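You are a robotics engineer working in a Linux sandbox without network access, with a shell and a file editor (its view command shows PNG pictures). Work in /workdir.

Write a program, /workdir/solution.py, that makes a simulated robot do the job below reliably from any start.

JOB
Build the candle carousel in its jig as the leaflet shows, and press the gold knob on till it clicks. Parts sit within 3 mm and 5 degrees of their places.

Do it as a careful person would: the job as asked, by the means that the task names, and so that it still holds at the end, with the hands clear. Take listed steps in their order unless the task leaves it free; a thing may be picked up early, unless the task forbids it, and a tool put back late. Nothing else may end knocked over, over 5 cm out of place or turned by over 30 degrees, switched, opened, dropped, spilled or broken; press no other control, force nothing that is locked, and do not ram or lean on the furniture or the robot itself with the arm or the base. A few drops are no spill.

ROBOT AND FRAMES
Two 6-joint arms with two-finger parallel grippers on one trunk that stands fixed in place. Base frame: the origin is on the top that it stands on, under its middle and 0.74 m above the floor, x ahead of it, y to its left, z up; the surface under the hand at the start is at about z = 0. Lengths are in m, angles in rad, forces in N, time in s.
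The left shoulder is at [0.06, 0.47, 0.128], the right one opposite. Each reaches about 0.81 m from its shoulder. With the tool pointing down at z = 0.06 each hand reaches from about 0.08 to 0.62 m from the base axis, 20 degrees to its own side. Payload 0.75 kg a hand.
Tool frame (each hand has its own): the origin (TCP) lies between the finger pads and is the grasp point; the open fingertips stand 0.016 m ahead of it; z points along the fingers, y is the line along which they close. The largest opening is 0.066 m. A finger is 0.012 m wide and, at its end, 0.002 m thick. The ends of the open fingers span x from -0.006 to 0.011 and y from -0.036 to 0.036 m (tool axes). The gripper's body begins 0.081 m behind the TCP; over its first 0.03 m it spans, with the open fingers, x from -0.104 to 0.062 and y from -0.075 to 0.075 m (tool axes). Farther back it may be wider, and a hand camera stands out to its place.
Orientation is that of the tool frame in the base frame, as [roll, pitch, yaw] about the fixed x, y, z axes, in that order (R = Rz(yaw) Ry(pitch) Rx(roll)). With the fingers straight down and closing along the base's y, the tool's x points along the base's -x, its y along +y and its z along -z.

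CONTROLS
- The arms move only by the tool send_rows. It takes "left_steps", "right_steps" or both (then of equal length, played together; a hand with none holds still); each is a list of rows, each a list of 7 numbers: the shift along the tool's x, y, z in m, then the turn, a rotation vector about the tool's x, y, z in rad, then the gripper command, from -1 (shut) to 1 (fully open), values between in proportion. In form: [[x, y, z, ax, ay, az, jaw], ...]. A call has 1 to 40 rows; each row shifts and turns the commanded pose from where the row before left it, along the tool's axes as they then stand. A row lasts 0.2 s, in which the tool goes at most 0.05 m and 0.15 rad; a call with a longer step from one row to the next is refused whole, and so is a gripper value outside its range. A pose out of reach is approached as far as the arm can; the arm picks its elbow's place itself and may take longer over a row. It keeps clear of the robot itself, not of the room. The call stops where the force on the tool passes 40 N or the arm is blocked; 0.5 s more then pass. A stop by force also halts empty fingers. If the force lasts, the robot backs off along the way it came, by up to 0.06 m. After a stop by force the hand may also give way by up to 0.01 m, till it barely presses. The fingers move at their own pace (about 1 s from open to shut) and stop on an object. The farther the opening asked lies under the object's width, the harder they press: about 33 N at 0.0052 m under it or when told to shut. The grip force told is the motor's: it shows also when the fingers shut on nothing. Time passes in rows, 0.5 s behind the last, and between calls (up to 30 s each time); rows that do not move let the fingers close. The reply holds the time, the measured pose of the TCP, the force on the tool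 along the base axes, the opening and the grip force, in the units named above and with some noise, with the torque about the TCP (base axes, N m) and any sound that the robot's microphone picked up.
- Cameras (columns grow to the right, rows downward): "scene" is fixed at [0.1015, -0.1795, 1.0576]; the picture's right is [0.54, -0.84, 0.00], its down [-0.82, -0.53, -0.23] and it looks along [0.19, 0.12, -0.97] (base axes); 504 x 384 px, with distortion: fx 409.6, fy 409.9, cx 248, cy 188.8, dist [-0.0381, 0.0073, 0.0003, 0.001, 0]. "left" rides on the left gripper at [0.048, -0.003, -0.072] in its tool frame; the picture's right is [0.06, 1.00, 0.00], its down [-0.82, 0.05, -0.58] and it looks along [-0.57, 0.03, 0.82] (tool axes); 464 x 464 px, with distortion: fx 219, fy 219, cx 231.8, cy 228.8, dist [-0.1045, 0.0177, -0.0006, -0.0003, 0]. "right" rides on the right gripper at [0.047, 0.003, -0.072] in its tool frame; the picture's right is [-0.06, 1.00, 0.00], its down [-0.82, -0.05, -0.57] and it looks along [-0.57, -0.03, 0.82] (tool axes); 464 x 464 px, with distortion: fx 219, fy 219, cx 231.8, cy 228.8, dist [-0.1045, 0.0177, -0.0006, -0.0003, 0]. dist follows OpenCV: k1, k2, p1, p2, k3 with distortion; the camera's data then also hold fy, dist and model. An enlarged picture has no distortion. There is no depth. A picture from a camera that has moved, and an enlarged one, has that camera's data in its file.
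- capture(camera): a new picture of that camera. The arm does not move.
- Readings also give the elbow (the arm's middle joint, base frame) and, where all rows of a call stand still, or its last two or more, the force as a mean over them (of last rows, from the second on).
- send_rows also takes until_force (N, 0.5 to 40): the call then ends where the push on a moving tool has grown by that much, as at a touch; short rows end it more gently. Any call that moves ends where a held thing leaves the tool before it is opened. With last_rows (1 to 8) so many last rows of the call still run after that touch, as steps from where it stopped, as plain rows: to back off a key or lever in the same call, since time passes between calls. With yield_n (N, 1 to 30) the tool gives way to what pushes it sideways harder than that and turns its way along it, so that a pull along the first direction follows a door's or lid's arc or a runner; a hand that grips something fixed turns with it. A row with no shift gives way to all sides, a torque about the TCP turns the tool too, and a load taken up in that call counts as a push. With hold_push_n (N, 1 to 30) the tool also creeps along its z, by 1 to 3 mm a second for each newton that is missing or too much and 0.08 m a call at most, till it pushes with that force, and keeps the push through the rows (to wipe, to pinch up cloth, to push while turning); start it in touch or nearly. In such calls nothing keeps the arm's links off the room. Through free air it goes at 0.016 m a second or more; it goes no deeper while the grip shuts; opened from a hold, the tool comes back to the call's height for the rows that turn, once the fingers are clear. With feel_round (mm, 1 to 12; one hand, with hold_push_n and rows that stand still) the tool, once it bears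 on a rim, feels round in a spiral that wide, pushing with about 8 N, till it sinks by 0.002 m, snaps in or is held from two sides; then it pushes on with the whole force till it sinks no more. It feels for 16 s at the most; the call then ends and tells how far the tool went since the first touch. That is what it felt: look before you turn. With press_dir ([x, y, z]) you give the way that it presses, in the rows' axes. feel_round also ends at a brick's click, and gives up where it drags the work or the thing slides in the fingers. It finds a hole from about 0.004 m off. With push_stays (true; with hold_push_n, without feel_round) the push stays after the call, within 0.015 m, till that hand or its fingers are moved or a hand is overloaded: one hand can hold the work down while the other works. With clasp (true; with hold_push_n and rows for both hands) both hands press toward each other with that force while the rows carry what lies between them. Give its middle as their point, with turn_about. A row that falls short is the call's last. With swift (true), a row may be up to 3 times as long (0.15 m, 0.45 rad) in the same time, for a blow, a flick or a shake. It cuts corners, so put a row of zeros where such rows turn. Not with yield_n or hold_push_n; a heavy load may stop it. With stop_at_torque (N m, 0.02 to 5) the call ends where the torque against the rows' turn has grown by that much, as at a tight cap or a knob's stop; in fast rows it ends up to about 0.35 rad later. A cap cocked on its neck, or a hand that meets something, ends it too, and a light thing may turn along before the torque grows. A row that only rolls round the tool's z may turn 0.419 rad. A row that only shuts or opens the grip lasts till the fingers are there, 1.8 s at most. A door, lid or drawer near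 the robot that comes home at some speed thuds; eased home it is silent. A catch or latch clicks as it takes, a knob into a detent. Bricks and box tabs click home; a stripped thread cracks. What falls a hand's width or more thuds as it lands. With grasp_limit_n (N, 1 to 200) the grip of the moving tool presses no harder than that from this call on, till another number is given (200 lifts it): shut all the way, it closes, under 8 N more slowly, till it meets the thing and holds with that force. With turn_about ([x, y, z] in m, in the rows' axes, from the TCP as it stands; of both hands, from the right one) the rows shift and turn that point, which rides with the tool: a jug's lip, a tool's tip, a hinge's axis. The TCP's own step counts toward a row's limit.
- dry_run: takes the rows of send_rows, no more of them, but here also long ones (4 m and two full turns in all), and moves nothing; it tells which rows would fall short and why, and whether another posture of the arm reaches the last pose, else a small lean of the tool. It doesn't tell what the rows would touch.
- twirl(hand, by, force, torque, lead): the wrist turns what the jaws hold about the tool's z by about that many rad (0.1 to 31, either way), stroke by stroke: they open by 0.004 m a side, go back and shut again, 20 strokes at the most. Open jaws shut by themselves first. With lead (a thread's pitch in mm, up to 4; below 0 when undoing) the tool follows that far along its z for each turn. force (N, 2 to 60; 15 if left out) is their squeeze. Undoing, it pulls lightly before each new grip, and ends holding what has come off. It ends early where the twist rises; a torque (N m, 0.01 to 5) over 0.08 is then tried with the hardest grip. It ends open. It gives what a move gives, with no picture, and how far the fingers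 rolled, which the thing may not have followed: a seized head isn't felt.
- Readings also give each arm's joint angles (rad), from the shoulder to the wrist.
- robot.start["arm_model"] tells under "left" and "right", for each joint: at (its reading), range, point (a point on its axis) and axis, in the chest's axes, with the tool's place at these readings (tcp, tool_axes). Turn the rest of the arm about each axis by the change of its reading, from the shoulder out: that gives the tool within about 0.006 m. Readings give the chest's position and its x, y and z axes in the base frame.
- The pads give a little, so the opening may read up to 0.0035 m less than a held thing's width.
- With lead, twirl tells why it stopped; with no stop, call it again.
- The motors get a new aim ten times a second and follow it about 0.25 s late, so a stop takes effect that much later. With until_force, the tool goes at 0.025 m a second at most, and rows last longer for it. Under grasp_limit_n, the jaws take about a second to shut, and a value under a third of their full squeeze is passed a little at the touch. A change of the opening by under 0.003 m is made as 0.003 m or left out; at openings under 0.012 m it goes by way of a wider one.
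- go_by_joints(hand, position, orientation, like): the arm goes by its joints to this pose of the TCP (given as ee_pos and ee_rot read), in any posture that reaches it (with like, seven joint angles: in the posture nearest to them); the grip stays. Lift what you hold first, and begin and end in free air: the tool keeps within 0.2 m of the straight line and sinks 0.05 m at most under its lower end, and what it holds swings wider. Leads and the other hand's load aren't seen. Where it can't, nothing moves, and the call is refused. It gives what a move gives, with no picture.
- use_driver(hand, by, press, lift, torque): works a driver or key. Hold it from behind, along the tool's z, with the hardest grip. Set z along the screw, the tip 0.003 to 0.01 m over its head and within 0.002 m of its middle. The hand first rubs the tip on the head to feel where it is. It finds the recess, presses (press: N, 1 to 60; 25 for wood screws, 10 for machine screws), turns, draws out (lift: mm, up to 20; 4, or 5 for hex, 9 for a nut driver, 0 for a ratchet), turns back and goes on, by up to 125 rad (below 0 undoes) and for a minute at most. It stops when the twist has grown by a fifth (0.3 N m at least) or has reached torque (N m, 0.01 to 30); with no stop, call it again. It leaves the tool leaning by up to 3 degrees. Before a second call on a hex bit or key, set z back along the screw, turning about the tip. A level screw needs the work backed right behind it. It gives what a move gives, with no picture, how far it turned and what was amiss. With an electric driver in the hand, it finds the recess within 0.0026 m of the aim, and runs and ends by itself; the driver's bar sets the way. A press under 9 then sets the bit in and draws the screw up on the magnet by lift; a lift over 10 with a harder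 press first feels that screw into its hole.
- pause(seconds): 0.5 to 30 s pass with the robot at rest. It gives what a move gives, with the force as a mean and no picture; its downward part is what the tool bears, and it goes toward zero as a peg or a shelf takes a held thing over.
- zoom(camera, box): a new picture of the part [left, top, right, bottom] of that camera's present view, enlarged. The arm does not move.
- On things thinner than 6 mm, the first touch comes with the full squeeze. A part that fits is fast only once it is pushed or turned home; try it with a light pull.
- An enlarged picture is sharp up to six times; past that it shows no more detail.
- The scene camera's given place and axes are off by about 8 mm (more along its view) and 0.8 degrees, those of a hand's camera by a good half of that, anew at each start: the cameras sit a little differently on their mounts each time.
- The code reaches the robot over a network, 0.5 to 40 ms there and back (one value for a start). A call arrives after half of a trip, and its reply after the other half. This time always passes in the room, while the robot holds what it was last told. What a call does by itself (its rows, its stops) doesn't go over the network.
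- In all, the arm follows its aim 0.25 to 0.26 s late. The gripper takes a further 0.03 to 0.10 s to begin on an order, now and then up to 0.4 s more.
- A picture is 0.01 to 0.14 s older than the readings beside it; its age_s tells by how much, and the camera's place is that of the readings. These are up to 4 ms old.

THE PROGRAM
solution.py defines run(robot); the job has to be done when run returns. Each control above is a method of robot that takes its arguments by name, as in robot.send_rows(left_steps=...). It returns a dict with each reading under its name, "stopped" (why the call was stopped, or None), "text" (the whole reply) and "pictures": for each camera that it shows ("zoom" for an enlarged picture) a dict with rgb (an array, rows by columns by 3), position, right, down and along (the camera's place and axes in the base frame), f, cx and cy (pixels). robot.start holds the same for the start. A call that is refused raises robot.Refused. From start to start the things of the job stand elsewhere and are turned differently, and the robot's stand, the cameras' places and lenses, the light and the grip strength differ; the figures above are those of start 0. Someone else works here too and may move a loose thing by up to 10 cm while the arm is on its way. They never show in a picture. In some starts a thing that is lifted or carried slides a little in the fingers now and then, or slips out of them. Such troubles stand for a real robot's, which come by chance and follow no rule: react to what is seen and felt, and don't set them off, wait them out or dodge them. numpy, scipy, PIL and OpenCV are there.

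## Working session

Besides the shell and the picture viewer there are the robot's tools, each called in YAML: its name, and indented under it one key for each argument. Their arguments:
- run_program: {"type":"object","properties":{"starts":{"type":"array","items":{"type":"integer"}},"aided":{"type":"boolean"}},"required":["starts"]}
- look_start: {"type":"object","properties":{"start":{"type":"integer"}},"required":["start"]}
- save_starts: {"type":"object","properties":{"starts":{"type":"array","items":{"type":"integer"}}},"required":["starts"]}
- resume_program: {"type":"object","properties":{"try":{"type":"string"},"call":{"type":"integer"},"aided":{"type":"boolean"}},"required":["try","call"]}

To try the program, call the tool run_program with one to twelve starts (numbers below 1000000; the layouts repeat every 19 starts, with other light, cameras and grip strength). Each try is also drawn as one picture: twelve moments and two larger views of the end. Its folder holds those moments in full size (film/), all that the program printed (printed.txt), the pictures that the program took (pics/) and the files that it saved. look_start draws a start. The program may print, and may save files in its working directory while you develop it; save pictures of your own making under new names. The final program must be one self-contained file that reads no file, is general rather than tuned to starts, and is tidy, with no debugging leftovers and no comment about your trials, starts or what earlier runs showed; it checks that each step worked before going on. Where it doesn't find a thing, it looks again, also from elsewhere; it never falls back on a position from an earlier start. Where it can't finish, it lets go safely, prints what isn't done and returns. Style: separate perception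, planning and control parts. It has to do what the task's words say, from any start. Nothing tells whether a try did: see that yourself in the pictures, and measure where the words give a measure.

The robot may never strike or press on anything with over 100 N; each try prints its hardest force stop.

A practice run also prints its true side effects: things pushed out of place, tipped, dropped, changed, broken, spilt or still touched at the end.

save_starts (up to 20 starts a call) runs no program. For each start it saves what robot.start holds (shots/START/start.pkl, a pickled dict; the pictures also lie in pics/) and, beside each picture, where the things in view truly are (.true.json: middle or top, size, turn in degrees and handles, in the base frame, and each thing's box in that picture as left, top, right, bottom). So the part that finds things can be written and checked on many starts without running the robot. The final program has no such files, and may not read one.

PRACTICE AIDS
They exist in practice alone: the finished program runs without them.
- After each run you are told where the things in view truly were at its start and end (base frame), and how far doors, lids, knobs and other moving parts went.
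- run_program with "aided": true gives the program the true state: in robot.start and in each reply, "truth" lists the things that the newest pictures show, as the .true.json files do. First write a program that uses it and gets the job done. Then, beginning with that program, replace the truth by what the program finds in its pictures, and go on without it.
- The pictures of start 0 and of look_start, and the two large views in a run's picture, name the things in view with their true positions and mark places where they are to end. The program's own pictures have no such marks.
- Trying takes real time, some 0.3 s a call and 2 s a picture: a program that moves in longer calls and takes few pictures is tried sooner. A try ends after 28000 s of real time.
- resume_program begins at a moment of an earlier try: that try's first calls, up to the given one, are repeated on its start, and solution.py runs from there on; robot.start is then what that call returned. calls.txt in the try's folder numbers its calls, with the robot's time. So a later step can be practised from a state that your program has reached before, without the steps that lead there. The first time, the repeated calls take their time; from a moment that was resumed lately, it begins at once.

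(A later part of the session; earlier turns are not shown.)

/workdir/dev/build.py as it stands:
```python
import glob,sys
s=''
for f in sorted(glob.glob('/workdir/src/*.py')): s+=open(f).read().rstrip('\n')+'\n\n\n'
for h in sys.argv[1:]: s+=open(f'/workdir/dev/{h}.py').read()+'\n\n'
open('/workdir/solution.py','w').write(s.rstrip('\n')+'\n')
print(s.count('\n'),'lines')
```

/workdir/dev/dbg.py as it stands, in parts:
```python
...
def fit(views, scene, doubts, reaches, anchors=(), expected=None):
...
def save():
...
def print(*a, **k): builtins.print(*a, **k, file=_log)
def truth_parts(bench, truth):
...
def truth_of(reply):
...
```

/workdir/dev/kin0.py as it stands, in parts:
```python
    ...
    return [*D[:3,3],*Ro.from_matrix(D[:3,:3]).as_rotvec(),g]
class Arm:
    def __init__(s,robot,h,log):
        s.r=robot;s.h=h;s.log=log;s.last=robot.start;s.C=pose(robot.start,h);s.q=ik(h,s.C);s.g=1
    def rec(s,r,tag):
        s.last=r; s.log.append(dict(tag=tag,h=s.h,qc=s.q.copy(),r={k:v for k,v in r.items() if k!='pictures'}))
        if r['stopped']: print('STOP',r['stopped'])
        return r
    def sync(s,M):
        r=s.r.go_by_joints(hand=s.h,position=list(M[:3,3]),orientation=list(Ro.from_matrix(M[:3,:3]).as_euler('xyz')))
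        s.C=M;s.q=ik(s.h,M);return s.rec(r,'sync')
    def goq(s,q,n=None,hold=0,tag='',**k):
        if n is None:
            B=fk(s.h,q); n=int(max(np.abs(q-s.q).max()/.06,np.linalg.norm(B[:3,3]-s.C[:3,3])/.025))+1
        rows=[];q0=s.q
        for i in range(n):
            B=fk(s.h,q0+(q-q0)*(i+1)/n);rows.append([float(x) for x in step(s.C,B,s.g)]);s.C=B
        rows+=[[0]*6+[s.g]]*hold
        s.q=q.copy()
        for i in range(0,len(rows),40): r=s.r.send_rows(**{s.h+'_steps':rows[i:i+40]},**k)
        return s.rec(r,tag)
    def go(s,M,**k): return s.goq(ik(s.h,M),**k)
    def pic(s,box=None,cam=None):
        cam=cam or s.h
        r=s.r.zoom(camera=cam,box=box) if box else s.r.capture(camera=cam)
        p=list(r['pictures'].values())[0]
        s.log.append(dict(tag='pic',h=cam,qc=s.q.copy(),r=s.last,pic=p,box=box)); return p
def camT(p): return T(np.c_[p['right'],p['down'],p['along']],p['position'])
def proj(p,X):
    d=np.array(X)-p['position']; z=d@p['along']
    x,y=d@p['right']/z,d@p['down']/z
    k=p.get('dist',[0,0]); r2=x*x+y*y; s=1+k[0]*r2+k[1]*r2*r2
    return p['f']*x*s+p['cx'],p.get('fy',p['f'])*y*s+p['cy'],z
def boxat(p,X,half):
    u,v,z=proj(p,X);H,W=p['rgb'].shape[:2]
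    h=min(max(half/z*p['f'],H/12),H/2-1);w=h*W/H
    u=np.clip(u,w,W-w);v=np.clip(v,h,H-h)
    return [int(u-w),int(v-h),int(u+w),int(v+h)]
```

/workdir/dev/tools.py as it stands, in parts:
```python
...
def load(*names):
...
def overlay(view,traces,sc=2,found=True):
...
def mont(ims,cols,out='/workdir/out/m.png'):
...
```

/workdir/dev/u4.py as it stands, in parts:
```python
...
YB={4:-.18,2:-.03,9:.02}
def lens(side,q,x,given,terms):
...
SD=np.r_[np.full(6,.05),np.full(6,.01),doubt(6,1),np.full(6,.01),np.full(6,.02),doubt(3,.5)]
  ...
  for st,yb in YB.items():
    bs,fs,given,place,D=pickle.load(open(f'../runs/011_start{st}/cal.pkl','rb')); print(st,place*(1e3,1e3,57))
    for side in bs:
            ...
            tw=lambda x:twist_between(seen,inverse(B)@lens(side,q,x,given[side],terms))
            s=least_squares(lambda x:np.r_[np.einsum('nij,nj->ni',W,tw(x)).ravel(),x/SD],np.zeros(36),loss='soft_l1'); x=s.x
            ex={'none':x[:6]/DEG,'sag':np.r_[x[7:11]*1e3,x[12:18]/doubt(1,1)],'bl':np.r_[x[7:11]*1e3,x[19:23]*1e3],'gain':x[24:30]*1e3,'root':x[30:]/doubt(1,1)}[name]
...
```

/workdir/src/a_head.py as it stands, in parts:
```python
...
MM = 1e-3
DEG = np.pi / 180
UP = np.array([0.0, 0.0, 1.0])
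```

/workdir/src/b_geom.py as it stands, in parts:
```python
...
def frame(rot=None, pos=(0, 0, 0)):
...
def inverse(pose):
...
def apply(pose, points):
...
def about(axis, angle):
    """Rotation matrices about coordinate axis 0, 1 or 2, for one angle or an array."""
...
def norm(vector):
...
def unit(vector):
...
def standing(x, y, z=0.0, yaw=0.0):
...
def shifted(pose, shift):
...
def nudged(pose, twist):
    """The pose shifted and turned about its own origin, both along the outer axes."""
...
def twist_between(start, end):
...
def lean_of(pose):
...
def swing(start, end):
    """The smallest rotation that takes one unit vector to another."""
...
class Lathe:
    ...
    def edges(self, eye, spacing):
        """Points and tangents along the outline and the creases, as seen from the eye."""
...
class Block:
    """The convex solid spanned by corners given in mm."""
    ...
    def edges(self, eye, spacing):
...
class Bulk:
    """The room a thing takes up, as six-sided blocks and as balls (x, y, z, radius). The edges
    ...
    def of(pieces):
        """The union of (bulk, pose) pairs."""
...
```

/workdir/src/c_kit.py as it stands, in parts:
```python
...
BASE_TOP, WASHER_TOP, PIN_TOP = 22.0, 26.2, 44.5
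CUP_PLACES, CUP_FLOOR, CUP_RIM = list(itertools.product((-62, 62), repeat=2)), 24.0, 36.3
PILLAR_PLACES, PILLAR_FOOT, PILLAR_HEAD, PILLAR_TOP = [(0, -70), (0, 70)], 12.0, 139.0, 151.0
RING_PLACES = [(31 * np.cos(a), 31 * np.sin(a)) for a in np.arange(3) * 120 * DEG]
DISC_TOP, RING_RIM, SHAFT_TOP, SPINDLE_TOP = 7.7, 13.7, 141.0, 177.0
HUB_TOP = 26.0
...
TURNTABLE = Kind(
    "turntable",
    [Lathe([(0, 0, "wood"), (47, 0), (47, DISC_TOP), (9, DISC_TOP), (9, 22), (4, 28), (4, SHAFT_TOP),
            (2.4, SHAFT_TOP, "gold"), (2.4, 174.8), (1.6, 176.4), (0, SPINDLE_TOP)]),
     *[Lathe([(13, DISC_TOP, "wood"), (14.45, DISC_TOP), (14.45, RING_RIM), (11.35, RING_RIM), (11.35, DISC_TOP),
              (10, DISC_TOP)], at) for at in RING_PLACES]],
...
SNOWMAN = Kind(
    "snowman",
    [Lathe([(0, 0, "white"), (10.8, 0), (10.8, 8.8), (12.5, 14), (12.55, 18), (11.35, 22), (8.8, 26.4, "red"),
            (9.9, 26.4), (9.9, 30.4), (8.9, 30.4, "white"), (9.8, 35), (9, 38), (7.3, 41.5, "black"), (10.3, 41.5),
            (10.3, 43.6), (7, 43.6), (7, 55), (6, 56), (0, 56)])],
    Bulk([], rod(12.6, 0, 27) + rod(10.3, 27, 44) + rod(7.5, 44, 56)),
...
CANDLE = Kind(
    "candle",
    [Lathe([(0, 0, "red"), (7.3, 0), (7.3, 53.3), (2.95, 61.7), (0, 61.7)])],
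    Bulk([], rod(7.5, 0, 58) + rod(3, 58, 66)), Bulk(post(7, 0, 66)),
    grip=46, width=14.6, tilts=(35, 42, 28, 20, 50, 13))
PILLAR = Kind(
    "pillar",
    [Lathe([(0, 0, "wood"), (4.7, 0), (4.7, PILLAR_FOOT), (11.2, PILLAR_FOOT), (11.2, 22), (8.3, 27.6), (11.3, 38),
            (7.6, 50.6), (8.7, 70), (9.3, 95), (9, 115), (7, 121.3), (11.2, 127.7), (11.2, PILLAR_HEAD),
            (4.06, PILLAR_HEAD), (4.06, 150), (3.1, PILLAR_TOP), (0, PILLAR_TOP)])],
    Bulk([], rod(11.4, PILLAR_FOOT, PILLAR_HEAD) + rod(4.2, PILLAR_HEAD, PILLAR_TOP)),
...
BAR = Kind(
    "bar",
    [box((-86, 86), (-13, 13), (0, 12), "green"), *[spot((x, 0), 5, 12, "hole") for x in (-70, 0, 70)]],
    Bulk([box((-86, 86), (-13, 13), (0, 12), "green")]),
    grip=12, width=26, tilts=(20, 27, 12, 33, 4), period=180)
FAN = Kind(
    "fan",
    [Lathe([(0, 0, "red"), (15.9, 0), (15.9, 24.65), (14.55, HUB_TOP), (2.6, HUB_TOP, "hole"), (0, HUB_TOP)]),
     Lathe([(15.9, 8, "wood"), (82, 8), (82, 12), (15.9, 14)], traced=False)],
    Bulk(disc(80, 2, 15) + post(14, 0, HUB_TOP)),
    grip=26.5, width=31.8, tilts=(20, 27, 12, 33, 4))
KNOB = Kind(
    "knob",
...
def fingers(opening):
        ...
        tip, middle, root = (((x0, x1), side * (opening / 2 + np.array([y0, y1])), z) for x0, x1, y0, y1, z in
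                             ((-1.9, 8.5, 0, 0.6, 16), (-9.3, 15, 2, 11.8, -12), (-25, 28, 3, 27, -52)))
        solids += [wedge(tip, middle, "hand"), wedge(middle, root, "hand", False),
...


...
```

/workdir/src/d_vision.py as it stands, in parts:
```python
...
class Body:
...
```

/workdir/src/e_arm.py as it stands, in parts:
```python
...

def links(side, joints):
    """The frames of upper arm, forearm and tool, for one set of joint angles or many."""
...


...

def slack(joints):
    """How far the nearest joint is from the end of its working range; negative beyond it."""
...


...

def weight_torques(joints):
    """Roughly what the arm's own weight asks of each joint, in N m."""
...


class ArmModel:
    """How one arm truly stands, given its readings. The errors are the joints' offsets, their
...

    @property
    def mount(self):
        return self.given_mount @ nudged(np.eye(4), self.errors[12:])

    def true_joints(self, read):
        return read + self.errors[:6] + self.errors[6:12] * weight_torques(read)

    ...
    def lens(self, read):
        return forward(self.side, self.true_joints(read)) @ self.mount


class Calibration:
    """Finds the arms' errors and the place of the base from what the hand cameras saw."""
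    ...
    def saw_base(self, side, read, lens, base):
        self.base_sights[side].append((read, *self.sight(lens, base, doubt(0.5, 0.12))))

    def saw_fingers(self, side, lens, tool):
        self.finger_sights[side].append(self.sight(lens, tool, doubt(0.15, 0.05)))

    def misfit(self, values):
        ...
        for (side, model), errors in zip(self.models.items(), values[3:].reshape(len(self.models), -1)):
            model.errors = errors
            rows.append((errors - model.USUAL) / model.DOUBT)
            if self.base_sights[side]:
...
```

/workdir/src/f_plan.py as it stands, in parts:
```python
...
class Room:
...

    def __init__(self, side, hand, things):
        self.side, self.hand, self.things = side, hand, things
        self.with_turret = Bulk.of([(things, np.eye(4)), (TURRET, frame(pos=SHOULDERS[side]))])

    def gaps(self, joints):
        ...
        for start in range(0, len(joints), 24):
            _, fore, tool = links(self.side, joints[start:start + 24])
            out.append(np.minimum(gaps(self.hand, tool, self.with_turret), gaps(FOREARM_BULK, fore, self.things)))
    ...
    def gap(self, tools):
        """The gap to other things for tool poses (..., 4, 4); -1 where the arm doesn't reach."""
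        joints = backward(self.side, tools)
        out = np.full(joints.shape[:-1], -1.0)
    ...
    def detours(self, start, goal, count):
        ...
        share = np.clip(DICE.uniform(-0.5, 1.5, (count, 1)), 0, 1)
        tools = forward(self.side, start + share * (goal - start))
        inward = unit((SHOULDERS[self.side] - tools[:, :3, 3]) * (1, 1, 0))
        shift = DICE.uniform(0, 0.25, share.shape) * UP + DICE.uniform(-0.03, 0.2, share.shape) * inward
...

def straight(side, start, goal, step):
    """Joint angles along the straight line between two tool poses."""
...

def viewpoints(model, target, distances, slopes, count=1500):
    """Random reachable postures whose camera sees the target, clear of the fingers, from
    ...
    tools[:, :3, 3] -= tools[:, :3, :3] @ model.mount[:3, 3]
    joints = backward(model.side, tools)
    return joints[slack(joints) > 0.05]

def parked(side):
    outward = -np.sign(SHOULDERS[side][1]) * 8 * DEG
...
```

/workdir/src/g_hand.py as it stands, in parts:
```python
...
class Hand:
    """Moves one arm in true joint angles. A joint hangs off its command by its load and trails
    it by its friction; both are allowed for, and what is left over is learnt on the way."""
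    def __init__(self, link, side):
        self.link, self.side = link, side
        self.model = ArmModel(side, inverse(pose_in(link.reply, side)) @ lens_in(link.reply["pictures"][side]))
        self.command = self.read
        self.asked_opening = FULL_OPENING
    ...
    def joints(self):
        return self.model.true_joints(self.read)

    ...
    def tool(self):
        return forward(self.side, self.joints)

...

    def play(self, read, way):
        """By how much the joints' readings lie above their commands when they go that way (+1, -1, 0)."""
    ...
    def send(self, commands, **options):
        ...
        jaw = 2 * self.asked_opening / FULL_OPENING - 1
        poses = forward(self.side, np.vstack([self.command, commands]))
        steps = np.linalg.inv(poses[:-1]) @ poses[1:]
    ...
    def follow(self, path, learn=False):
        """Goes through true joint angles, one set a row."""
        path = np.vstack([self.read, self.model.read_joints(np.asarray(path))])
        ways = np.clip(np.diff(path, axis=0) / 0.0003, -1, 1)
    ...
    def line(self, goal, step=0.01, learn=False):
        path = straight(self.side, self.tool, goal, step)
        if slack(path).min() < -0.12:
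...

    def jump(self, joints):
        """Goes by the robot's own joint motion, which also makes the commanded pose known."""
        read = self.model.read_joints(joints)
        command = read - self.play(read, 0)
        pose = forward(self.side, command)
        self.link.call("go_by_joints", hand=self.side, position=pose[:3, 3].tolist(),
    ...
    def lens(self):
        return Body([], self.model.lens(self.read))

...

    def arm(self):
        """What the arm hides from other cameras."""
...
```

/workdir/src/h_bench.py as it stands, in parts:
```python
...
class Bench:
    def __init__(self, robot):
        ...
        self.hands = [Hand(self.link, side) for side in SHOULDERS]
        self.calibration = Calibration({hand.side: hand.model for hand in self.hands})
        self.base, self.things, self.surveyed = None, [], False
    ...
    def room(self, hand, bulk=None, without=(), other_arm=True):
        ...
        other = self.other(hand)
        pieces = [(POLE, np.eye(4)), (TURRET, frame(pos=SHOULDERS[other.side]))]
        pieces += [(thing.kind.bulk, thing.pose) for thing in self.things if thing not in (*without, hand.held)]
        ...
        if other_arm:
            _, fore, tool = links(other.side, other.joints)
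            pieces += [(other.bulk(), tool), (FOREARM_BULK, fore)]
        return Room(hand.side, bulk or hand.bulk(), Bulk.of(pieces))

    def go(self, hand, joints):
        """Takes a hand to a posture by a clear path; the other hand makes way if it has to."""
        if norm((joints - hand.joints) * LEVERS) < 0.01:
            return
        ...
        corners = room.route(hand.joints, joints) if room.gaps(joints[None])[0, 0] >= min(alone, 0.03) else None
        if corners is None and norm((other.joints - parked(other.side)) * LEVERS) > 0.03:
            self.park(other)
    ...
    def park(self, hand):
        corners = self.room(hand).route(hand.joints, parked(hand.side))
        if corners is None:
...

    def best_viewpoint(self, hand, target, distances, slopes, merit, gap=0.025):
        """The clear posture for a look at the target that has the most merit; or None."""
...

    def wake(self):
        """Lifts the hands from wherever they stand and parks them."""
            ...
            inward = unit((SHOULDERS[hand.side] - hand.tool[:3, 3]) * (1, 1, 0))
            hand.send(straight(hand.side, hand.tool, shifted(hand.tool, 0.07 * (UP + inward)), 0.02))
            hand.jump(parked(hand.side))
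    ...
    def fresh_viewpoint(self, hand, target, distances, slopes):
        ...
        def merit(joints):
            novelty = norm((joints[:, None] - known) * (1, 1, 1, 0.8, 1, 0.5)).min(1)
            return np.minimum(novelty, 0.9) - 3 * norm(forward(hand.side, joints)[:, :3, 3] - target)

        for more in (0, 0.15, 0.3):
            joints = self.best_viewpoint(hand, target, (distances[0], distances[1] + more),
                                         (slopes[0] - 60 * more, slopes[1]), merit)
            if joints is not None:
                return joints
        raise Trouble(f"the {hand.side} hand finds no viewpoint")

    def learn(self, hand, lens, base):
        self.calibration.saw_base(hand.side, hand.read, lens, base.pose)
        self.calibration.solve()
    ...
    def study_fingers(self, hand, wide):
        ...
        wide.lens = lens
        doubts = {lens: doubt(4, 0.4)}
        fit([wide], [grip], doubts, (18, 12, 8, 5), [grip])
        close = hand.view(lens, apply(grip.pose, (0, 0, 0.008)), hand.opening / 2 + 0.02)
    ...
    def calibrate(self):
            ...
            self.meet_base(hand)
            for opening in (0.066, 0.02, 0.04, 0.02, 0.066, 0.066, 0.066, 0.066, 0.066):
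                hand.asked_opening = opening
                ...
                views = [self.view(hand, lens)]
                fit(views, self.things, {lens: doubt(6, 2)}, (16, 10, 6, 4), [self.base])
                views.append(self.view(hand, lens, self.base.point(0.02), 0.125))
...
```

```bash
cd /workdir/dev; cat > u5.py <<'E'
from u4 import *
from scipy.spatial import cKDTree
def finger(F,sg,w):
    tip=[(x,y,F['tz']) for x in(F['xa'],F['xb']) for y in(F['y0'],F['y0']+F['th'])]
    mid=[(x,y,-12) for x in(F['xc'],F['xd']) for y in(F['yi'],F['yo'])]
    top=[(x,y,-52) for x in(-25,28) for y in(3,27)]
    f=lambda L:[(x,sg*(y+w/2),z) for x,y,z in L]
    return [Block(f(tip+mid),'hand'),Block(f(mid+top),'hand',False)]
F=dict(tz=16,xa=-1.9,xb=8.5,y0=0.,th=.6,xc=-9.3,xd=15,yi=2,yo=11.8)
G_=[]
for st,yb in YB.items():
    bs,fs,given,place,D=pickle.load(open(f'../runs/011_start{st}/cal.pkl','rb'))
    for side in bs:
        q,seen,W=map(np.array,zip(*bs[side])); B=standing(.33,yb,0,round(place[2]/np.pi)*np.pi)
        terms=dict(sag=1,bl=0,gain=0,root=1,t0=.03)
        tw=lambda x:twist_between(seen,inverse(B)@lens(side,q,x,given[side],terms))
        s=least_squares(lambda x:np.r_[np.einsum('nij,nj->ni',W,tw(x)).ravel()*2,x/SD],np.zeros(36),loss='soft_l1'); x=s.x
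        C=np.linalg.inv(s.jac.T@s.jac); sd=np.sqrt(np.diag(C))
        print(st,side,x[:6]/DEG,x[7:11]*1e3,x[12:18]/doubt(1,1),x[30:]/doubt(1,1))
        mount=given[side]@nudged(np.eye(4),x[12:18])
        G_.append(dict(mount=mount,tw=np.zeros(6),V=[(View(p,Body([],None)),w*1e3) for s_,_,w,a,b in D if s_==side and b is not None for p in(a,b)]))
print('sd',sd[:6]/DEG,sd[7:11]*1e3,sd[12:18]/doubt(1,1))
keys=list(F);n=len(keys);M=standing(0,0,.3)@frame(about(1,np.pi))
for reach in(5,4,3,2,2,2):
    A=[];B=[];ims=[]
    for gi,g in enumerate(G_):
      for v,w in g['V']:
        mk=lambda F:finger(F,1,w)+finger(F,-1,w)
        v.lens.pose=M@nudged(g['mount'],g['tw']); b=Body(mk(F),M); t=Trace(v,b,[b]); t.search(reach*v.focal[0]/300); miss,slope,pts=t.misses()
        eye=apply(inverse(M),v.eye); sp=5*max(norm(eye),.08)/v.focal[0]
        E=lambda S:np.vstack([s.edges(eye,sp)[0] for s in S if s.traced]); p0=E(b.solids); p0=p0[cKDTree(p0).query(t.points)[1]]
        J=np.zeros((len(miss),n+6*len(G_)))
        for j,k in enumerate(keys):
            p1=E(mk({**F,k:F[k]+1e-3})); d=p1[cKDTree(p1).query(p0)[1]]-p0; d[norm(d)>2e-5]=0; J[:,j]=((d@M[:3,:3].T)*slope).sum(1)/1e-3
        sl=slope@M[:3,:3]; J[:,n+6*gi:n+6*gi+6]=-np.c_[sl,np.cross(apply(inverse(M),pts)-g['mount'][:3,3],sl)]*doubt(1,.2)
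        wt=np.sqrt(t.weight)/(1+(miss/(reach/2))**2)*.5; A.append(J*wt[:,None]);B.append(miss*wt); ims.append(overlay(v,[t],1))
    A=np.vstack(A+[np.diag([.5]*n+[3]*6*len(G_))]);B=np.concatenate(B+[np.zeros(n)]+[-3*g['tw']/doubt(1,.2) for g in G_]); d=np.linalg.lstsq(A,B,rcond=None)[0]
    for k,x in zip(keys,d):F[k]+=x
    for gi,g in enumerate(G_): g['tw']=g['tw']+d[n+6*gi:n+6*gi+6]*doubt(1,.2)
print({k:round(float(v),2) for k,v in F.items()},np.sqrt(np.diag(np.linalg.inv(A.T@A)))[:n])
for g in G_: print(g['tw']/doubt(1,1))
mont([ims[i] for i in(1,5,17)],3)
E
python3 u5.py
```

```text
4 left [ 0.9   0.85  0.06 -3.23 -0.93  1.94] [ 0.13 -0.41  6.36  2.29] [-0.04 -0.71 -3.82  0.13 -0.14  0.14] [-3.12  3.54  0.59 -0.59 -0.77  0.03]
4 right [-0.2  -0.02  0.18  0.57 -1.17  0.93] [-0.07 -0.28 -4.52 -2.87] [ 3.95 -3.78 -2.99  0.32  0.23  0.2 ] [-3.53 -0.62  0.2  -0.06 -0.05 -0.01]
2 left [ 0.    0.15 -0.24  0.05  2.31  3.34] [-0.16  1.78 -0.7  -1.26] [-2.32 -3.61  9.59  0.28  0.1   0.51] [ 8.01  0.35  1.05  0.17 -0.22  0.  ]
2 right [-1.39 -0.2   0.52  4.46  0.31  2.12] [ 0.24 -0.8   0.73 -0.42] [  1.34  -0.4  -12.69   0.28  -0.45  -0.08] [ 2.78 -3.57  0.84  0.29 -0.04 -0.04]
9 left [-0.02 -0.46 -0.3   0.13  0.54 -1.99] [-0.04 -0.78 -3.38  1.66] [ 3.36 -4.72  3.19 -0.38  0.24 -0.16] [-0.29 -0.12 -0.41  0.06  0.62 -0.  ]
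9 right [-0.15  0.06  0.08  0.95 -1.68  1.51] [ 0.34 -0.56 -3.82  0.92] [-4.7   1.62 -9.4  -0.57  0.02  0.33] [-5.02 -1.73 -0.83  0.12 -0.23 -0.  ]
sd [0.49 0.1  0.18 0.03 0.03 1.  ] [0.15 1.09 3.05 2.74] [0.9  0.25 0.22 0.04 0.58 0.82]
{'tz': 15.3, 'xa': -1.21, 'xb': 8.77, 'y0': -0.13, 'th': 1.66, 'xc': -10.93, 'xd': 13.99, 'yi': 2.61, 'yo': 14.1} [0.18 0.16 0.15 0.02 0.09 0.2  0.18 0.04 0.27]
[ 0.08  0.27 -0.59  0.07 -0.   -0.19]
[ 0.03 -0.07 -0.1  -0.03 -0.    0.08]
[-0.17 -0.05 -0.04  0.08 -0.   -0.19]
[ 0.04 -0.21  0.27  0.12  0.02 -0.18]
[ 0.04 -0.18 -0.13  0.02 -0.01 -0.06]
[-0.03 -0.41  0.51  0.02 -0.    0.05]
```

View /workdir/out/m.png

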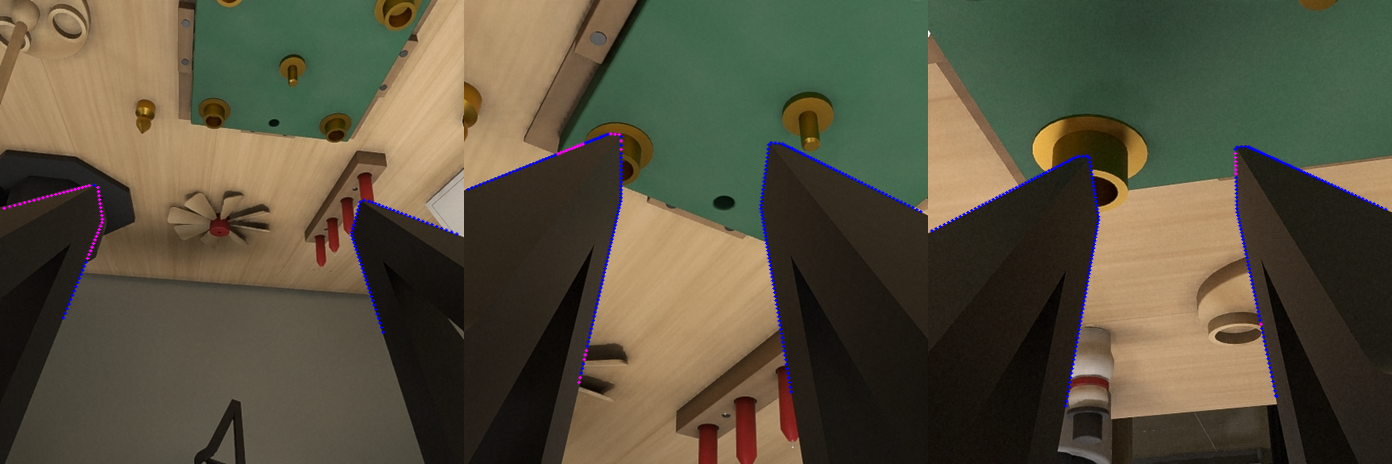

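```bash
cd /workdir; python3 - <<'E'
s=open('src/e_arm.py').read()
a=s.index("def links(");b=s.index("def slack(")
s=s[:a]+s[b:]
a=s.index("class ArmModel:");b=s.index("class Calibration:")
s=s[:a]+'''class Arm:
    """How one arm stands, given the readings of its joints. The errors are the joints' offsets
    and the shift and turn of the arm on its stand and of the camera on its mount."""

    DOUBT = np.r_[np.array([1.5, 1, 1, 3, 2.5, 3]) * DEG, doubt((4, 4, 1.5), (0.5, 0.5, 0.1)), doubt((4, 4, 8), 0.5)]

    def __init__(self, side, given_mount=None):
        self.side, self.given_mount = side, frame() if given_mount is None else given_mount
        self.assume(np.zeros(18))

    def assume(self, errors):
        self.errors, self.offsets = errors, errors[:6]
        self.root = nudged(frame(pos=SHOULDERS[self.side]), errors[6:12])
        self.mount = self.given_mount @ nudged(frame(), errors[12:])

    def links(self, joints):
        """The frames of forearm and tool, for one set of joint angles or many."""
        q = np.moveaxis(joints + self.offsets, -1, 0)
        waist = about(2, q[0])
        elbow = UPPER_ARM * (waist @ about(1, q[1] - ELBOW_KINK))[..., 0]
        fore = waist @ about(1, q[1] + q[2] - np.pi / 2)
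        tool = fore @ about(0, q[3]) @ about(1, q[4]) @ about(0, q[5]) @ TOOL_AXES
        tcp = elbow + FOREARM * fore[..., 0] + WRIST_TO_TCP * tool[..., 2]
        return self.root @ frames(fore, elbow), self.root @ frames(tool, tcp)

    def tool(self, joints):
        return self.links(joints)[1]

    def lens(self, joints):
        return self.tool(joints) @ self.mount

    def joints(self, tool):
        """Joint angles for tool poses; the elbow is left stretched where one is out of reach."""
        tool = inverse(self.root) @ tool
        wrist = tool[..., :3, 3] - WRIST_TO_TCP * tool[..., :3, 2]
        out, up, span = norm(wrist[..., :2]), wrist[..., 2], norm(wrist)
        waist = np.arctan2(wrist[..., 1], wrist[..., 0])
        rise = np.arctan2(up, out) + np.arccos(np.clip((UPPER_ARM ** 2 + span ** 2 - FOREARM ** 2)
                                                       / (2 * UPPER_ARM * span), -1, 1))
        slope = np.arctan2(up - UPPER_ARM * np.sin(rise), out - UPPER_ARM * np.cos(rise))
        rest = about(1, slope) @ about(2, -waist) @ tool[..., :3, :3] @ TOOL_AXES.T
        return np.stack([waist, ELBOW_KINK - rise, np.pi / 2 - slope - ELBOW_KINK + rise,
                         np.arctan2(rest[..., 1, 0], -rest[..., 2, 0]), np.arccos(np.clip(rest[..., 0, 0], -1, 1)),
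                         np.arctan2(rest[..., 0, 1], rest[..., 0, 2])], -1) - self.offsets

    def slopes(self, joints, point):
        """How a point that rides with the tool moves for a radian of each joint (3 by 6)."""
        local = np.r_[apply(inverse(self.tool(joints)), point), 1]
        return ((self.tool(joints + 1e-5 * np.eye(6)) @ local)[:, :3] - point).T / 1e-5

    def straight(self, start, goal, step):
        """Joint angles along the straight line between two tool poses."""
        twist = twist_between(start, goal)
        count = int(max(norm(twist[:3]), 0.2 * norm(twist[3:])) / step) + 1
        return self.joints(np.array([nudged(start, twist * k / count) for k in range(1, count + 1)]))

    def parked(self):
        outward = -np.sign(SHOULDERS[self.side][1]) * 8 * DEG
        return self.joints(tool_at(SHOULDERS[self.side] + about(2, outward) @ (0.27, 0, 0.17), outward, 15 * DEG))


'''+s[b:]
s=s.replace('''            model.errors = errors
            rows.append((errors - model.USUAL) / model.DOUBT)''','''            model.assume(errors)
            rows.append(errors / model.DOUBT)''').replace("model","arm").replace("doubt(0.5, 0.12)","doubt(0.3, 0.07)").replace("doubt(0.15, 0.05)","doubt(0.2, 0.08)")
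open('src/e_arm.py','w').write(s)

s=open('src/f_plan.py').read()
s=s.replace('''    def __init__(self, side, hand, things):
        self.side, self.hand, self.things = side, hand, things
        self.with_turret = Bulk.of([(things, np.eye(4)), (TURRET, frame(pos=SHOULDERS[side]))])''','''    def __init__(self, arm, hand, things):
        self.arm, self.hand, self.things = arm, hand, things
        self.with_turret = Bulk.of([(things, frame()), (TURRET, arm.root)])''')
s=s.replace("_, fore, tool = links(self.side, ","fore, tool = self.arm.links(").replace("backward(self.side, ","self.arm.joints(").replace("forward(self.side, ","self.arm.tool(").replace("SHOULDERS[self.side]","self.arm.root[:3, 3]")
a=s.index("def straight(");b=s.index("def viewpoints(")
s=s[:a]+s[b:s.index("def parked(")]
s=s.replace("backward(model.side, ","arm.joints(").replace("model","arm")
open('src/f_plan.py','w').write(s)

s=open('src/g_hand.py').read()
s=s.replace("Moves one arm in true joint angles.","Moves one arm by its joint angles.")
s=s.replace("self.model = ArmModel(side,","self.as_read = Arm(side)\n        self.arm = Arm(side,")
s=s.replace('''    @property
    def read(self):
        return backward(self.side, pose_in(self.link.reply, self.side))

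''','').replace("return self.model.true_joints(self.read)","return self.as_read.joints(pose_in(self.link.reply, self.side))")
s=s.replace("return forward(self.side, self.joints)","return self.arm.tool(self.joints)").replace("self.read","self.joints")
s=s.replace("poses = forward(self.side, ","poses = self.as_read.tool(").replace("self.model.read_joints(np.asarray(path))","path").replace("Goes through true joint","Goes through joint")
s=s.replace("tools = forward(self.side, ","tools = self.arm.tool(").replace("straight(self.side, ","self.arm.straight(")
s=s.replace('''        read = self.model.read_joints(joints)
        command = read - self.play(read, 0)
        pose = forward(self.side, command)''','''        command = joints - self.play(joints, 0)
        pose = self.as_read.tool(command)''').replace("self.model.lens","self.arm.lens").replace("def arm(self)","def bodies(self)").replace("_, fore, tool = links(self.side, ","fore, tool = self.arm.links(")
s=s.replace("def play(self, read, way)","def play(self, joints, way)").replace("weight_torques(read)","weight_torques(joints)")
open('src/g_hand.py','w').write(s)

s=open('src/h_bench.py').read()
s=s.replace("hand.model","hand.arm").replace("hand.read","hand.joints").replace("frame(pos=SHOULDERS[other.side])","other.arm.root").replace("_, fore, tool = links(other.side, ","fore, tool = other.arm.links(")
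s=s.replace("Room(hand.side,","Room(hand.arm,").replace("parked(other.side)","other.arm.parked()").replace("parked(hand.side)","hand.arm.parked()").replace(").arm()",").bodies()")
s=s.replace("straight(hand.side, ","hand.arm.straight(").replace("forward(hand.side, ","hand.arm.tool(").replace("np.eye(4)","frame()")
s=s.replace("{lens: doubt(6, 2)}","{lens: doubt(8, 2)}").replace("doubts = {lens: doubt(4, 0.4)}","doubts = {lens: doubt(6, 0.6)}").replace("(18, 12, 8, 5)","(24, 18, 12, 8, 5)")
open('src/h_bench.py','w').write(s)
s=open('src/c_kit.py').read()
s=s.replace("((-1.9, 8.5, 0, 0.6, 16), (-9.3, 15, 2, 11.8, -12), (-25, 28, 3, 27, -52))","((-1.2, 8.8, -0.13, 1.53, 15.3), (-10.9, 14, 2.6, 14.1, -12), (-27, 27, 5, 29, -52))")
open('src/c_kit.py','w').write(s)
E
cat > dev/u6.py <<'E'
from tools import *
globals().update(load())
for st in(4,2,9):
    bs,fs,given,place,D=pickle.load(open(f'../runs/011_start{st}/cal.pkl','rb'))
    for n in(4,6,8):
        c=Calibration({s:Arm(s,given[s]) for s in given}); c.place=place
        for s in bs: c.base_sights[s]=[(q,x,W*1.6) for q,x,W in bs[s][:n]]; c.finger_sights[s]=fs[s]
        c.solve();c.solve()
        print(st,n,c.place*(1e3,1e3,57),end=' ')
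        for s,a in c.arms.items():
            q,seen,W=map(np.array,zip(*bs[s][8:])); print(np.sqrt(((twist_between(seen,inverse(c.base)@a.lens(q))/doubt(1,1))**2).mean(0)),end=' ')
        print()
E
cd dev; python3 u6.py
```

```text
4 4 [ 335.25 -181.96    0.03] [0.57 0.42 0.69 0.13 0.14 0.11] [0.54 0.5  0.62 0.15 0.07 0.07] 
4 6 [ 334.54 -182.46   -0.  ] [0.53 0.6  0.53 0.09 0.11 0.09] [0.66 0.29 0.33 0.09 0.13 0.07] 
4 8 [ 333.87 -182.05   -0.12] [0.54 0.41 0.42 0.07 0.12 0.08] [0.35 0.25 0.31 0.07 0.06 0.08] 
2 4 [323.8  -26.56   0.63] [2.01 0.99 0.71 0.52 0.46 0.33] [0.42 0.48 0.77 0.23 0.11 0.13] 
2 6 [324.85 -26.57   0.52] [0.83 0.63 0.33 0.17 0.11 0.08] [0.44 0.45 0.39 0.13 0.11 0.11] 
2 8 [325.01 -26.43   0.3 ] [0.35 0.56 0.36 0.14 0.11 0.1 ] [0.53 0.46 0.42 0.11 0.12 0.07] 
9 4 [334.14  22.52   0.23] [0.76 1.03 1.07 0.39 0.25 0.24] [0.36 0.66 0.35 0.23 0.18 0.08] 
9 6 [333.55  22.48   0.3 ] [0.52 0.38 0.3  0.12 0.11 0.06] [0.39 0.61 0.38 0.19 0.16 0.08] 
9 8 [333.18  22.54   0.3 ] [0.41 0.32 0.32 0.09 0.11 0.05] [0.39 0.56 0.33 0.15 0.12 0.07] 
```

```bash
cd /workdir; python3 - <<'E'
s=open('src/g_hand.py').read()
s=s.replace('''    def jump(self''','''    def relax(self):
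        """Takes the load off the joints, so that friction alone holds them where they are."""
        self.send([self.joints - self.play(self.joints, 0)])

    def trim(self, point, goal, tolerance, tries=10):
        """Brings a point of the tool frame to where a dip of the shoulder takes it through the
        goal. The wrist does it, having the shortest levers; as its joints stick, each try backs
        them off and runs them up again. Tells whether the tolerance was met."""
        bias = np.zeros(6)
        self.relax()
        for _ in range(tries):
            joints, place = self.joints, apply(self.tool, point)
            slopes = self.arm.slopes(joints, place)
            change = np.zeros(6)
            change[[1, 3, 4]] = np.linalg.solve(slopes[:, [1, 3, 4]], goal - place)
            moving = (np.abs(change) * norm(slopes[:2].T) > tolerance) & (np.arange(6) > 2)
            if not moving.any():
                return True
            way = moving * np.where(slopes[2] > 0, -1, 1)
            target = joints + np.clip(change, -0.03, 0.03) * moving
            command = np.where(moving, target - self.play(target, way) + bias, self.command)
            self.send(command - np.outer((0.02, 0.02, 0.012, 0.006, 0), way))
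            bias += 0.6 * moving * (target - self.joints)
            self.send([np.where(moving, self.joints - self.play(self.joints, 0), self.command)])
        return False

    def dip(self, point, depth):
        """Lowers a point of the tool frame by the shoulder alone, while the other joints stick."""
        joints, shoulder = self.joints, np.eye(6)[1]
        change = depth / -self.arm.slopes(joints, apply(self.tool, point))[2, 1]
        path = joints + np.outer(np.linspace(0, 1, int(abs(depth) / (1.5 * MM)) + 2)[1:], change * shoulder)
        self.send(np.where(shoulder, path - self.play(path, np.sign(change)), self.command))

    def jump(self''')
open('src/g_hand.py','w').write(s)

s=open('src/h_bench.py').read()
s=s.replace(">= 6:",">= 7:").replace("0.066, 0.066, 0.066, 0.066, 0.066)","0.066, 0.04, 0.066, 0.066, 0.066, 0.066)")
s=s.replace('''    def go(self, hand, joints):''','''    def go(self, hand, joints, other_stays=False):''').replace("if corners is None and norm(","if corners is None and not other_stays and norm(")
a=s.index("    def best_viewpoint(");b=s.index("    def wake(")
s=s[:a]+'''    def viewpoints(self, hand, target, distances, slopes, merit, gap=0.025):
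        """Clear postures for a look at the target, those with the most merit first."""
        joints = viewpoints(hand.arm, target, distances, slopes)
        found = self.room(hand, other_arm=self.other(hand).held is not None).gaps(joints)
        joints = joints[(found[:, 0] > gap) & (found[:, 1] > 0.06)]
        return joints[np.argsort(-merit(joints))] if len(joints) else joints

    def visibility(self, points, eyes, scene):
        """For each eye, the share of the points that no body of the scene hides."""
        return np.mean([cast(scene, point, unit(eyes - point))[0] > norm(eyes - point) for point in points], 0)

'''+s[b:]
s=s.replace('''            joints = self.best_viewpoint(hand, target, (distances[0], distances[1] + more),
                                         (slopes[0] - 60 * more, slopes[1]), merit)
            if joints is not None:
                return joints
''','''            for joints in self.viewpoints(hand, target, (distances[0], distances[1] + more),
                                          (slopes[0] - 60 * more, slopes[1]), merit):
                return joints
''')
open('src/h_bench.py','w').write(s)
E
cat > src/f_plan2.py <<'E'
# ======================================================================================
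# Planning: grips and seats
# ======================================================================================

HEADINGS = np.arange(0, 360, 7.5) * DEG
APPROACH = 45 * MM       # the hand comes and goes by this much along its fingers
HOVER = 22 * MM          # a part waits this high over its seat's mouth
ENTRY_SLACK = 9 * MM     # room beside each finger on the way in
EXIT_SLACK = 4 * MM      # and on the way out
LEAST_GAP = 3.5 * MM


class Seat:
    """Where a part belongs on its carriers (midway, if there are two). From the mouth on, which
    lies above that, the part is guided; its foot is the point that meets the guide first."""

    def __init__(self, carriers, place, mouth):
        self.carriers, self.place, self.mouth = carriers, np.array(place) * MM, mouth * MM

    @property
    def pose(self):
        points = [apply(carrier.pose, self.place) for carrier in self.carriers]
        if len(points) == 1:
            return frame(self.carriers[0].pose[:3, :3], points[0])
        span = points[1] - points[0]
        return standing(*np.mean(points, 0), np.arctan2(span[1], span[0]))

    def offset(self, part):
        """How far the part's foot is beside the seat's axis, and how high above the seat."""
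        local = apply(inverse(self.pose), part.point(0))
        return norm(local[:2]), local[2]


def backed(tools, distance):
    return tools @ frame(pos=(0, 0, -distance))


def raised(tools, height):
    return frame(pos=(0, 0, height)) @ tools


def grip_on(kind, heading, tilt):
    """Tool poses in the frame of a part that they grip."""
    return tool_at(kind.grip * UP, heading, tilt) @ frame(pos=-PAD)


def turns_of(kind):
    """The turns about its axis under which a part is gripped and seated alike."""
    return frames(about(2, np.array([0, np.pi]) if kind is BAR else HEADINGS), 0)


def ease(room, stages):
    """How well each alternative does at the worst of its stages (tool poses by stage and
    alternative): room to spare and an easy posture count. Minus infinity where one fails."""
    joints = room.arm.joints(np.array(stages))
    spare = slack(joints).min(0)
    gap = np.full(len(spare), -1.0)
    gap[spare > 0] = np.min([room.gaps(stage[spare > 0])[:, 0] for stage in joints], 0)
    merit = (np.minimum(gap, 0.016) / 0.008 + np.minimum(spare, 0.25) / 0.2
             - 0.4 * np.abs(joints[0, :, 3]) - 0.1 * np.abs(joints[0, :, 5]))
    return np.where(gap > LEAST_GAP, merit, -np.inf)


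def lift_of(part):
    """How high a part is lifted straight up: clear of a rack, a seat or low neighbours."""
    return 30 * MM if part.kind in (PILLAR, TURNTABLE) else 45 * MM


def pick_options(room, part, tilt):
    """Tool poses that grip the part with this tilt, and their merits."""
    tools = part.pose @ turns_of(part.kind) @ grip_on(part.kind, 0.0, tilt)
    stages = [tools, backed(tools, APPROACH / 2), backed(tools, APPROACH), raised(tools, lift_of(part))]
    return tools, ease(room, stages)


def place_options(room, kind, seat, in_hand):
    """Tool poses that hold a part in its seat, and their merits."""
    tools = seat.pose @ turns_of(kind) @ inverse(in_hand)
    stages = [tools, raised(tools, seat.mouth / 2), raised(tools, seat.mouth + HOVER),
              backed(tools, APPROACH / 2), backed(tools, APPROACH)]
    return tools, ease(room, stages)
E
cat > src/j_fit.py <<'E'
# ======================================================================================
# Assembly: taking one part to its seat
# ======================================================================================

ON_TABLE = doubt((12, 12, 1), (0.4, 0.4, 8))
IN_HAND = doubt(3, 3)
SEATED = {TURNTABLE: doubt((0.4, 0.4, 0.3), (0.6, 0.6, 5)), PILLAR: doubt((0.5, 0.5, 0.3), 0.6)}


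class Fitter:
    """Picks parts up and sets them into their seats, checking each move by eye."""

    def __init__(self, bench):
        self.bench = bench

    def hand_room(self, hand, kind, beside, without=()):
        bulk = hand_bulk(round(min(kind.width + 2 * beside, FULL_OPENING) / MM))
        return self.bench.room(hand, bulk, without, other_arm=False)

    def plan(self, parts, seats):
        """The hand, part, grip and seat that go together best; or None."""
        kind, best = parts[0].kind, (-np.inf, None)
        for hand in self.bench.hands:
            rooms = [self.hand_room(hand, kind, ENTRY_SLACK, [part]) for part in parts]
            seat_room = self.hand_room(hand, kind, EXIT_SLACK)
            for rank, tilt in enumerate(kind.tilts):
                placings = [place_options(seat_room, kind, seat, inverse(grip_on(kind, 0.0, tilt)))[1].max() for seat in seats]
                if max(placings) == -np.inf:
                    continue
                for part, room in zip(parts, rooms):
                    tools, merits = pick_options(room, part, tilt)
                    merit = merits.max() + max(placings) - 0.3 * rank
                    if merit > best[0]:
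                        best = merit, (hand, part, tools[merits.argmax()], seats[np.argmax(placings)])
        return best[1]

    def inspect(self, hand, part):
        """Fits a loose part in the hand's pictures; tells whether it is where it was thought."""
        bench, kind, lens, before = self.bench, part.kind, hand.lens(), part.pose
        views = [bench.view(hand, lens)]
        part.pose = best_place(views[0], kind, [before], [t for t in bench.things if t is not part], 0.012)[0]
        doubts = {part: ON_TABLE * (1, 1, 4, 10, 10, 1) if kind is BAR else ON_TABLE}
        fit(views, bench.things, doubts, (10, 6, 4), expected={part: before})
        views.append(bench.view(hand, lens, apply(part.pose, kind.centre), 1.15 * np.hypot(kind.radius, kind.height / 2)))
        fit(views, bench.things, doubts, (6, 4, 3, 2), expected={part: before})
        if part.support < 0.35:
            part.pose = before
        return part.support >= 0.35

    def pick(self, hand, part, tool):
        """Grips a loose part and lifts it."""
        bench, kind = self.bench, part.kind
        hand.asked_opening = min(kind.width + 2 * ENTRY_SLACK, FULL_OPENING)
        grip = inverse(part.pose) @ tool
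        bench.go(hand, hand.arm.joints(backed(tool, APPROACH)))
        for distance in (20 * MM, 0.0):
            if not self.inspect(hand, part):
                raise Trouble(f"the {kind.name} isn't where it was")
            hand.line(backed(part.pose @ grip, distance), 6 * MM, learn=True)
        hand.trim(PAD, part.point(kind.grip), 0.6 * MM, tries=4)
        self.inspect(hand, part)
        hand.grip(0.0)
        print("gripped", kind.name, hand.side, hand.opening, apply(inverse(hand.tool), part.point(kind.grip)) / MM)
        hand.held, hand.in_hand = part, inverse(hand.tool) @ part.pose
        hand.line(raised(hand.tool, lift_of(part)), 8 * MM)
        self.watch(hand)

    def watch(self, hand, seat=None, helper=None):
        """Fits the held part, and with a seat also its carriers and the cameras' places."""
        bench, part = self.bench, hand.held
        part.pose = hand.tool @ hand.in_hand
        lenses = {each: each.lens() for each in (hand, helper) if each}
        doubts, anchors = {part: IN_HAND}, []
        if seat:
            doubts.update({lens: LENS_DOUBT for lens in lenses.values()})
            doubts.update({carrier: SEATED[carrier.kind] for carrier in seat.carriers if carrier is not bench.base})
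            anchors = [bench.base]
        expected = {body: body.pose for body in doubts}
        views = [bench.view(each, lens) for each, lens in lenses.items()]
        fit(views, bench.things, doubts, (10, 6, 4), anchors, expected)
        radius = min(part.kind.radius, 0.03) + 0.02 if part.kind is not BAR else 0.1
        views += [bench.view(each, lens, part.point(0.005), radius) for each, lens in lenses.items()]
        fit(views, bench.things, doubts, (6, 4, 3, 2), anchors, expected)
        hand.in_hand = inverse(hand.tool) @ part.pose
        if seat:
            print("watch", apply(inverse(seat.pose), part.point(0)) / MM, "lean", part.pose[:2, 2] / DEG,
                  "sd", np.sqrt(np.diag(part.spread)) / doubt(1, 1), hand.link.reply[hand.side + "_ft_force"], hand.opening)

    def post_helper(self, hand, seat):
        """Puts the other hand where its camera sees the seat's mouth from the side; None if it can't."""
        bench, helper = self.bench, self.bench.other(hand)
        target = apply(seat.pose, seat.mouth * UP)
        own = unit((hand.arm.lens(hand.joints)[:3, 3] - target)[:2])
        points = target + np.array([(0, 0, 3), (8, 0, 8), (-8, 0, 8), (0, 8, 8), (0, -8, 8), (0, 0, 30)]) * MM
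        scene = [thing for thing in bench.things if thing not in (hand.held, *seat.carriers)] + hand.bodies()

        def merit(joints):
            eyes = helper.arm.lens(joints)[:, :3, 3]
            across = np.abs(unit((eyes - target)[:, :2]) @ (own[1], -own[0]))
            return (3 * bench.visibility(points, eyes, scene) + across - 5 * norm(eyes - target)
                    - unit(eyes - target)[:, 2] - 0.15 * norm((joints - helper.joints) * LEVERS))

        helper.asked_opening = FULL_OPENING
        for joints in bench.viewpoints(helper, target, (0.14, 0.36), (8, 45), merit, gap=0.04)[:3]:
            try:
                bench.go(helper, joints, other_stays=True)
                return helper
            except Trouble:
                continue
        return None

    def holding(self, hand, seat, height):
        """The tool pose that holds the part upright at a height over its seat."""
        part, goal = hand.tool @ hand.in_hand, seat.pose
        if hand.held.kind is BAR:
            rot = goal[:3, :3] @ about(2, np.pi * (goal[:3, 0] @ part[:3, 0] < 0))
        else:
            rot = swing(part[:3, 2], goal[:3, 2]) @ part[:3, :3]
        return frame(rot, apply(goal, height * UP)) @ inverse(hand.in_hand)

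    def place(self, hand, seat):
        bench, part = self.bench, hand.held
        tools, merits = place_options(self.hand_room(hand, part.kind, EXIT_SLACK), part.kind, seat, hand.in_hand)
        if merits.max() == -np.inf:
            raise Trouble("no way to seat")
        bench.go(hand, hand.arm.joints(raised(tools[merits.argmax()], seat.mouth + HOVER)))
        part.pose = hand.tool @ hand.in_hand
        helper = self.post_helper(hand, seat)
        self.watch(hand, seat, helper)
        for attempt in range(6):
            hand.line(self.holding(hand, seat, seat.mouth + 5 * MM), 4 * MM)
            self.watch(hand, seat, helper)
            foot = hand.in_hand[:3, 3]
            print("trim", hand.trim(foot, apply(seat.pose, seat.mouth * UP), 0.15 * MM), hand.link.reply["t"])
            self.watch(hand, seat, helper)
            hand.dip(foot, seat.offset(part)[1] - seat.mouth + 5 * MM)
            self.watch(hand, seat, helper)
            if seat.offset(part)[1] < seat.mouth - 2.5 * MM:
                break
            hand.line(raised(hand.tool, 12 * MM), 4 * MM)
        else:
            raise Trouble("doesn't go in")
        hand.line(self.holding(hand, seat, -2 * MM), 3 * MM)
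        self.watch(hand, seat, helper)
        hand.relax()
        hand.grip(part.kind.width + 2 * EXIT_SLACK)
        self.watch(hand, seat, helper)
        hand.held, part.placed = None, True
        hand.line(backed(hand.tool, APPROACH), 8 * MM)
E
cat > dev/x3.py <<'E'
def run(robot):
    b=Bench(robot); f=Fitter(b)
    try:
        b.wake(); b.calibrate()
        truth_parts(b,truth_of(b.link.call("capture",camera="scene")))
        for t in b.things:
            if t is not b.base: t.pose=shifted(t.pose,(b.base.point(0)-(.33,round((b.base.point(0)[1]-.02)/.05)*.05+.02,0)))
        def do(kind,seats):
            hand,part,tool,seat=f.plan([p for p in b.all(kind) if not p.placed],seats)
            print("=====",kind.name,hand.side,lean_of(tool)/DEG,b.link.reply["t"])
            f.pick(hand,part,tool); f.place(hand,seat); seats.remove(seat); return part
        tt=do(TURNTABLE,[Seat([b.base],(0,0,WASHER_TOP),PIN_TOP-WASHER_TOP)])
        seats=[Seat([tt],(*at,DISC_TOP),RING_RIM-DISC_TOP) for at in RING_PLACES]
        while seats: do(SNOWMAN,seats)
        seats=[Seat([b.base],(*at,CUP_FLOOR),CUP_RIM-CUP_FLOOR) for at in CUP_PLACES]
        while seats: do(CANDLE,seats)
        seats=[Seat([b.base],(*at,BASE_TOP-PILLAR_FOOT),PILLAR_FOOT) for at in PILLAR_PLACES]
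        while seats: do(PILLAR,seats)
        do(BAR,[Seat(b.all(PILLAR),(0,0,PILLAR_HEAD),54)])
        do(FAN,[Seat([tt],(0,0,SHAFT_TOP),SPINDLE_TOP-SHAFT_TOP)])
        do(KNOB,[Seat([tt],(0,0,SHAFT_TOP+HUB_TOP),SPINDLE_TOP-SHAFT_TOP-HUB_TOP)])
    finally: save()
E
mv src/f_plan2.py src/f_seats.py; python3 dev/build.py dbg x3; python3 -c "import solution"; rm -f log.txt
```

```text
1623 lines
```

run_program:
  starts: [7]
  aided: true

```text
start 7: the program crashed; ended at 302 s after 294 calls; force stops 0; side effects: carousel table is still touched; picture: runs/012_start7/film.png
truly, at the start (base frame, m): spindle turntable middle [0.39, 0.247, 0.089], turned -72.0 degrees; snowman figure middle [0.133, -0.037, 0.028], turned 124.0 degrees; snowman figure middle [0.173, -0.107, 0.028], turned -123.0 degrees; snowman figure middle [0.206, 0.266, 0.028], turned 128.0 degrees; taper candle middle [0.46, -0.222, 0.038], turned -90.0 degrees; taper candle middle [0.46, -0.277, 0.038], turned -90.0 degrees; taper candle middle [0.46, -0.332, 0.038], turned -90.0 degrees; taper candle middle [0.46, -0.387, 0.038], turned -90.0 degrees; turned pillar middle [0.385, 0.143, 0.082], turned -90.0 degrees; turned pillar middle [0.385, 0.077, 0.082], turned -90.0 degrees; bridge bar middle [0.522, 0.139, 0.006], turned 99.0 degrees; fan wheel middle [0.249, -0.355, 0.013], turned -28.0 degrees; spindle knob middle [0.477, -0.126, 0.018], turned 62.0 degrees; carousel base middle [0.33, -0.08, 0.024], turned -90.0 degrees; ball knob middle [0.352, 0.385, 0.01], turned 0.0 degrees; ball knob middle [0.408, 0.385, 0.01], turned 0.0 degrees
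truly, at the end (base frame, m): spindle turntable middle [0.33, -0.082, 0.139], turned 163.0 degrees; snowman figure middle [0.133, -0.037, 0.028], turned 124.0 degrees; snowman figure middle [0.173, -0.107, 0.028], turned -123.0 degrees; snowman figure middle [0.206, 0.266, 0.028], turned 128.0 degrees; taper candle middle [0.46, -0.222, 0.038], turned -90.0 degrees; taper candle middle [0.46, -0.277, 0.038], turned -90.0 degrees; taper candle middle [0.46, -0.332, 0.038], turned -90.0 degrees; taper candle middle [0.46, -0.387, 0.038], turned -90.0 degrees; turned pillar middle [0.385, 0.143, 0.082], turned -90.0 degrees; turned pillar middle [0.385, 0.077, 0.082], turned -90.0 degrees; bridge bar middle [0.522, 0.139, 0.006], turned 99.0 degrees; fan wheel middle [0.249, -0.355, 0.013], turned -28.0 degrees; spindle knob middle [0.477, -0.126, 0.018], turned 62.0 degrees; carousel base middle [0.33, -0.08, 0.024], turned -90.0 degrees; carousel leaflet middle [0.665, -0.067, 0.133], turned -89.0 degrees
Traceback (most recent call last):
  File "solution.py", line 1611, in run
    tt=do(TURNTABLE,[Seat([b.base],(0,0,WASHER_TOP),PIN_TOP-WASHER_TOP)])
  File "solution.py", line 1610, in do
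    f.pick(hand,part,tool); f.place(hand,seat); seats.remove(seat); return part
                            ~~~~~~~^^^^^^^^^^^
  File "solution.py", line 1541, in place
    raise Trouble("doesn't go in")
<run_path>.Trouble: doesn't go in
```

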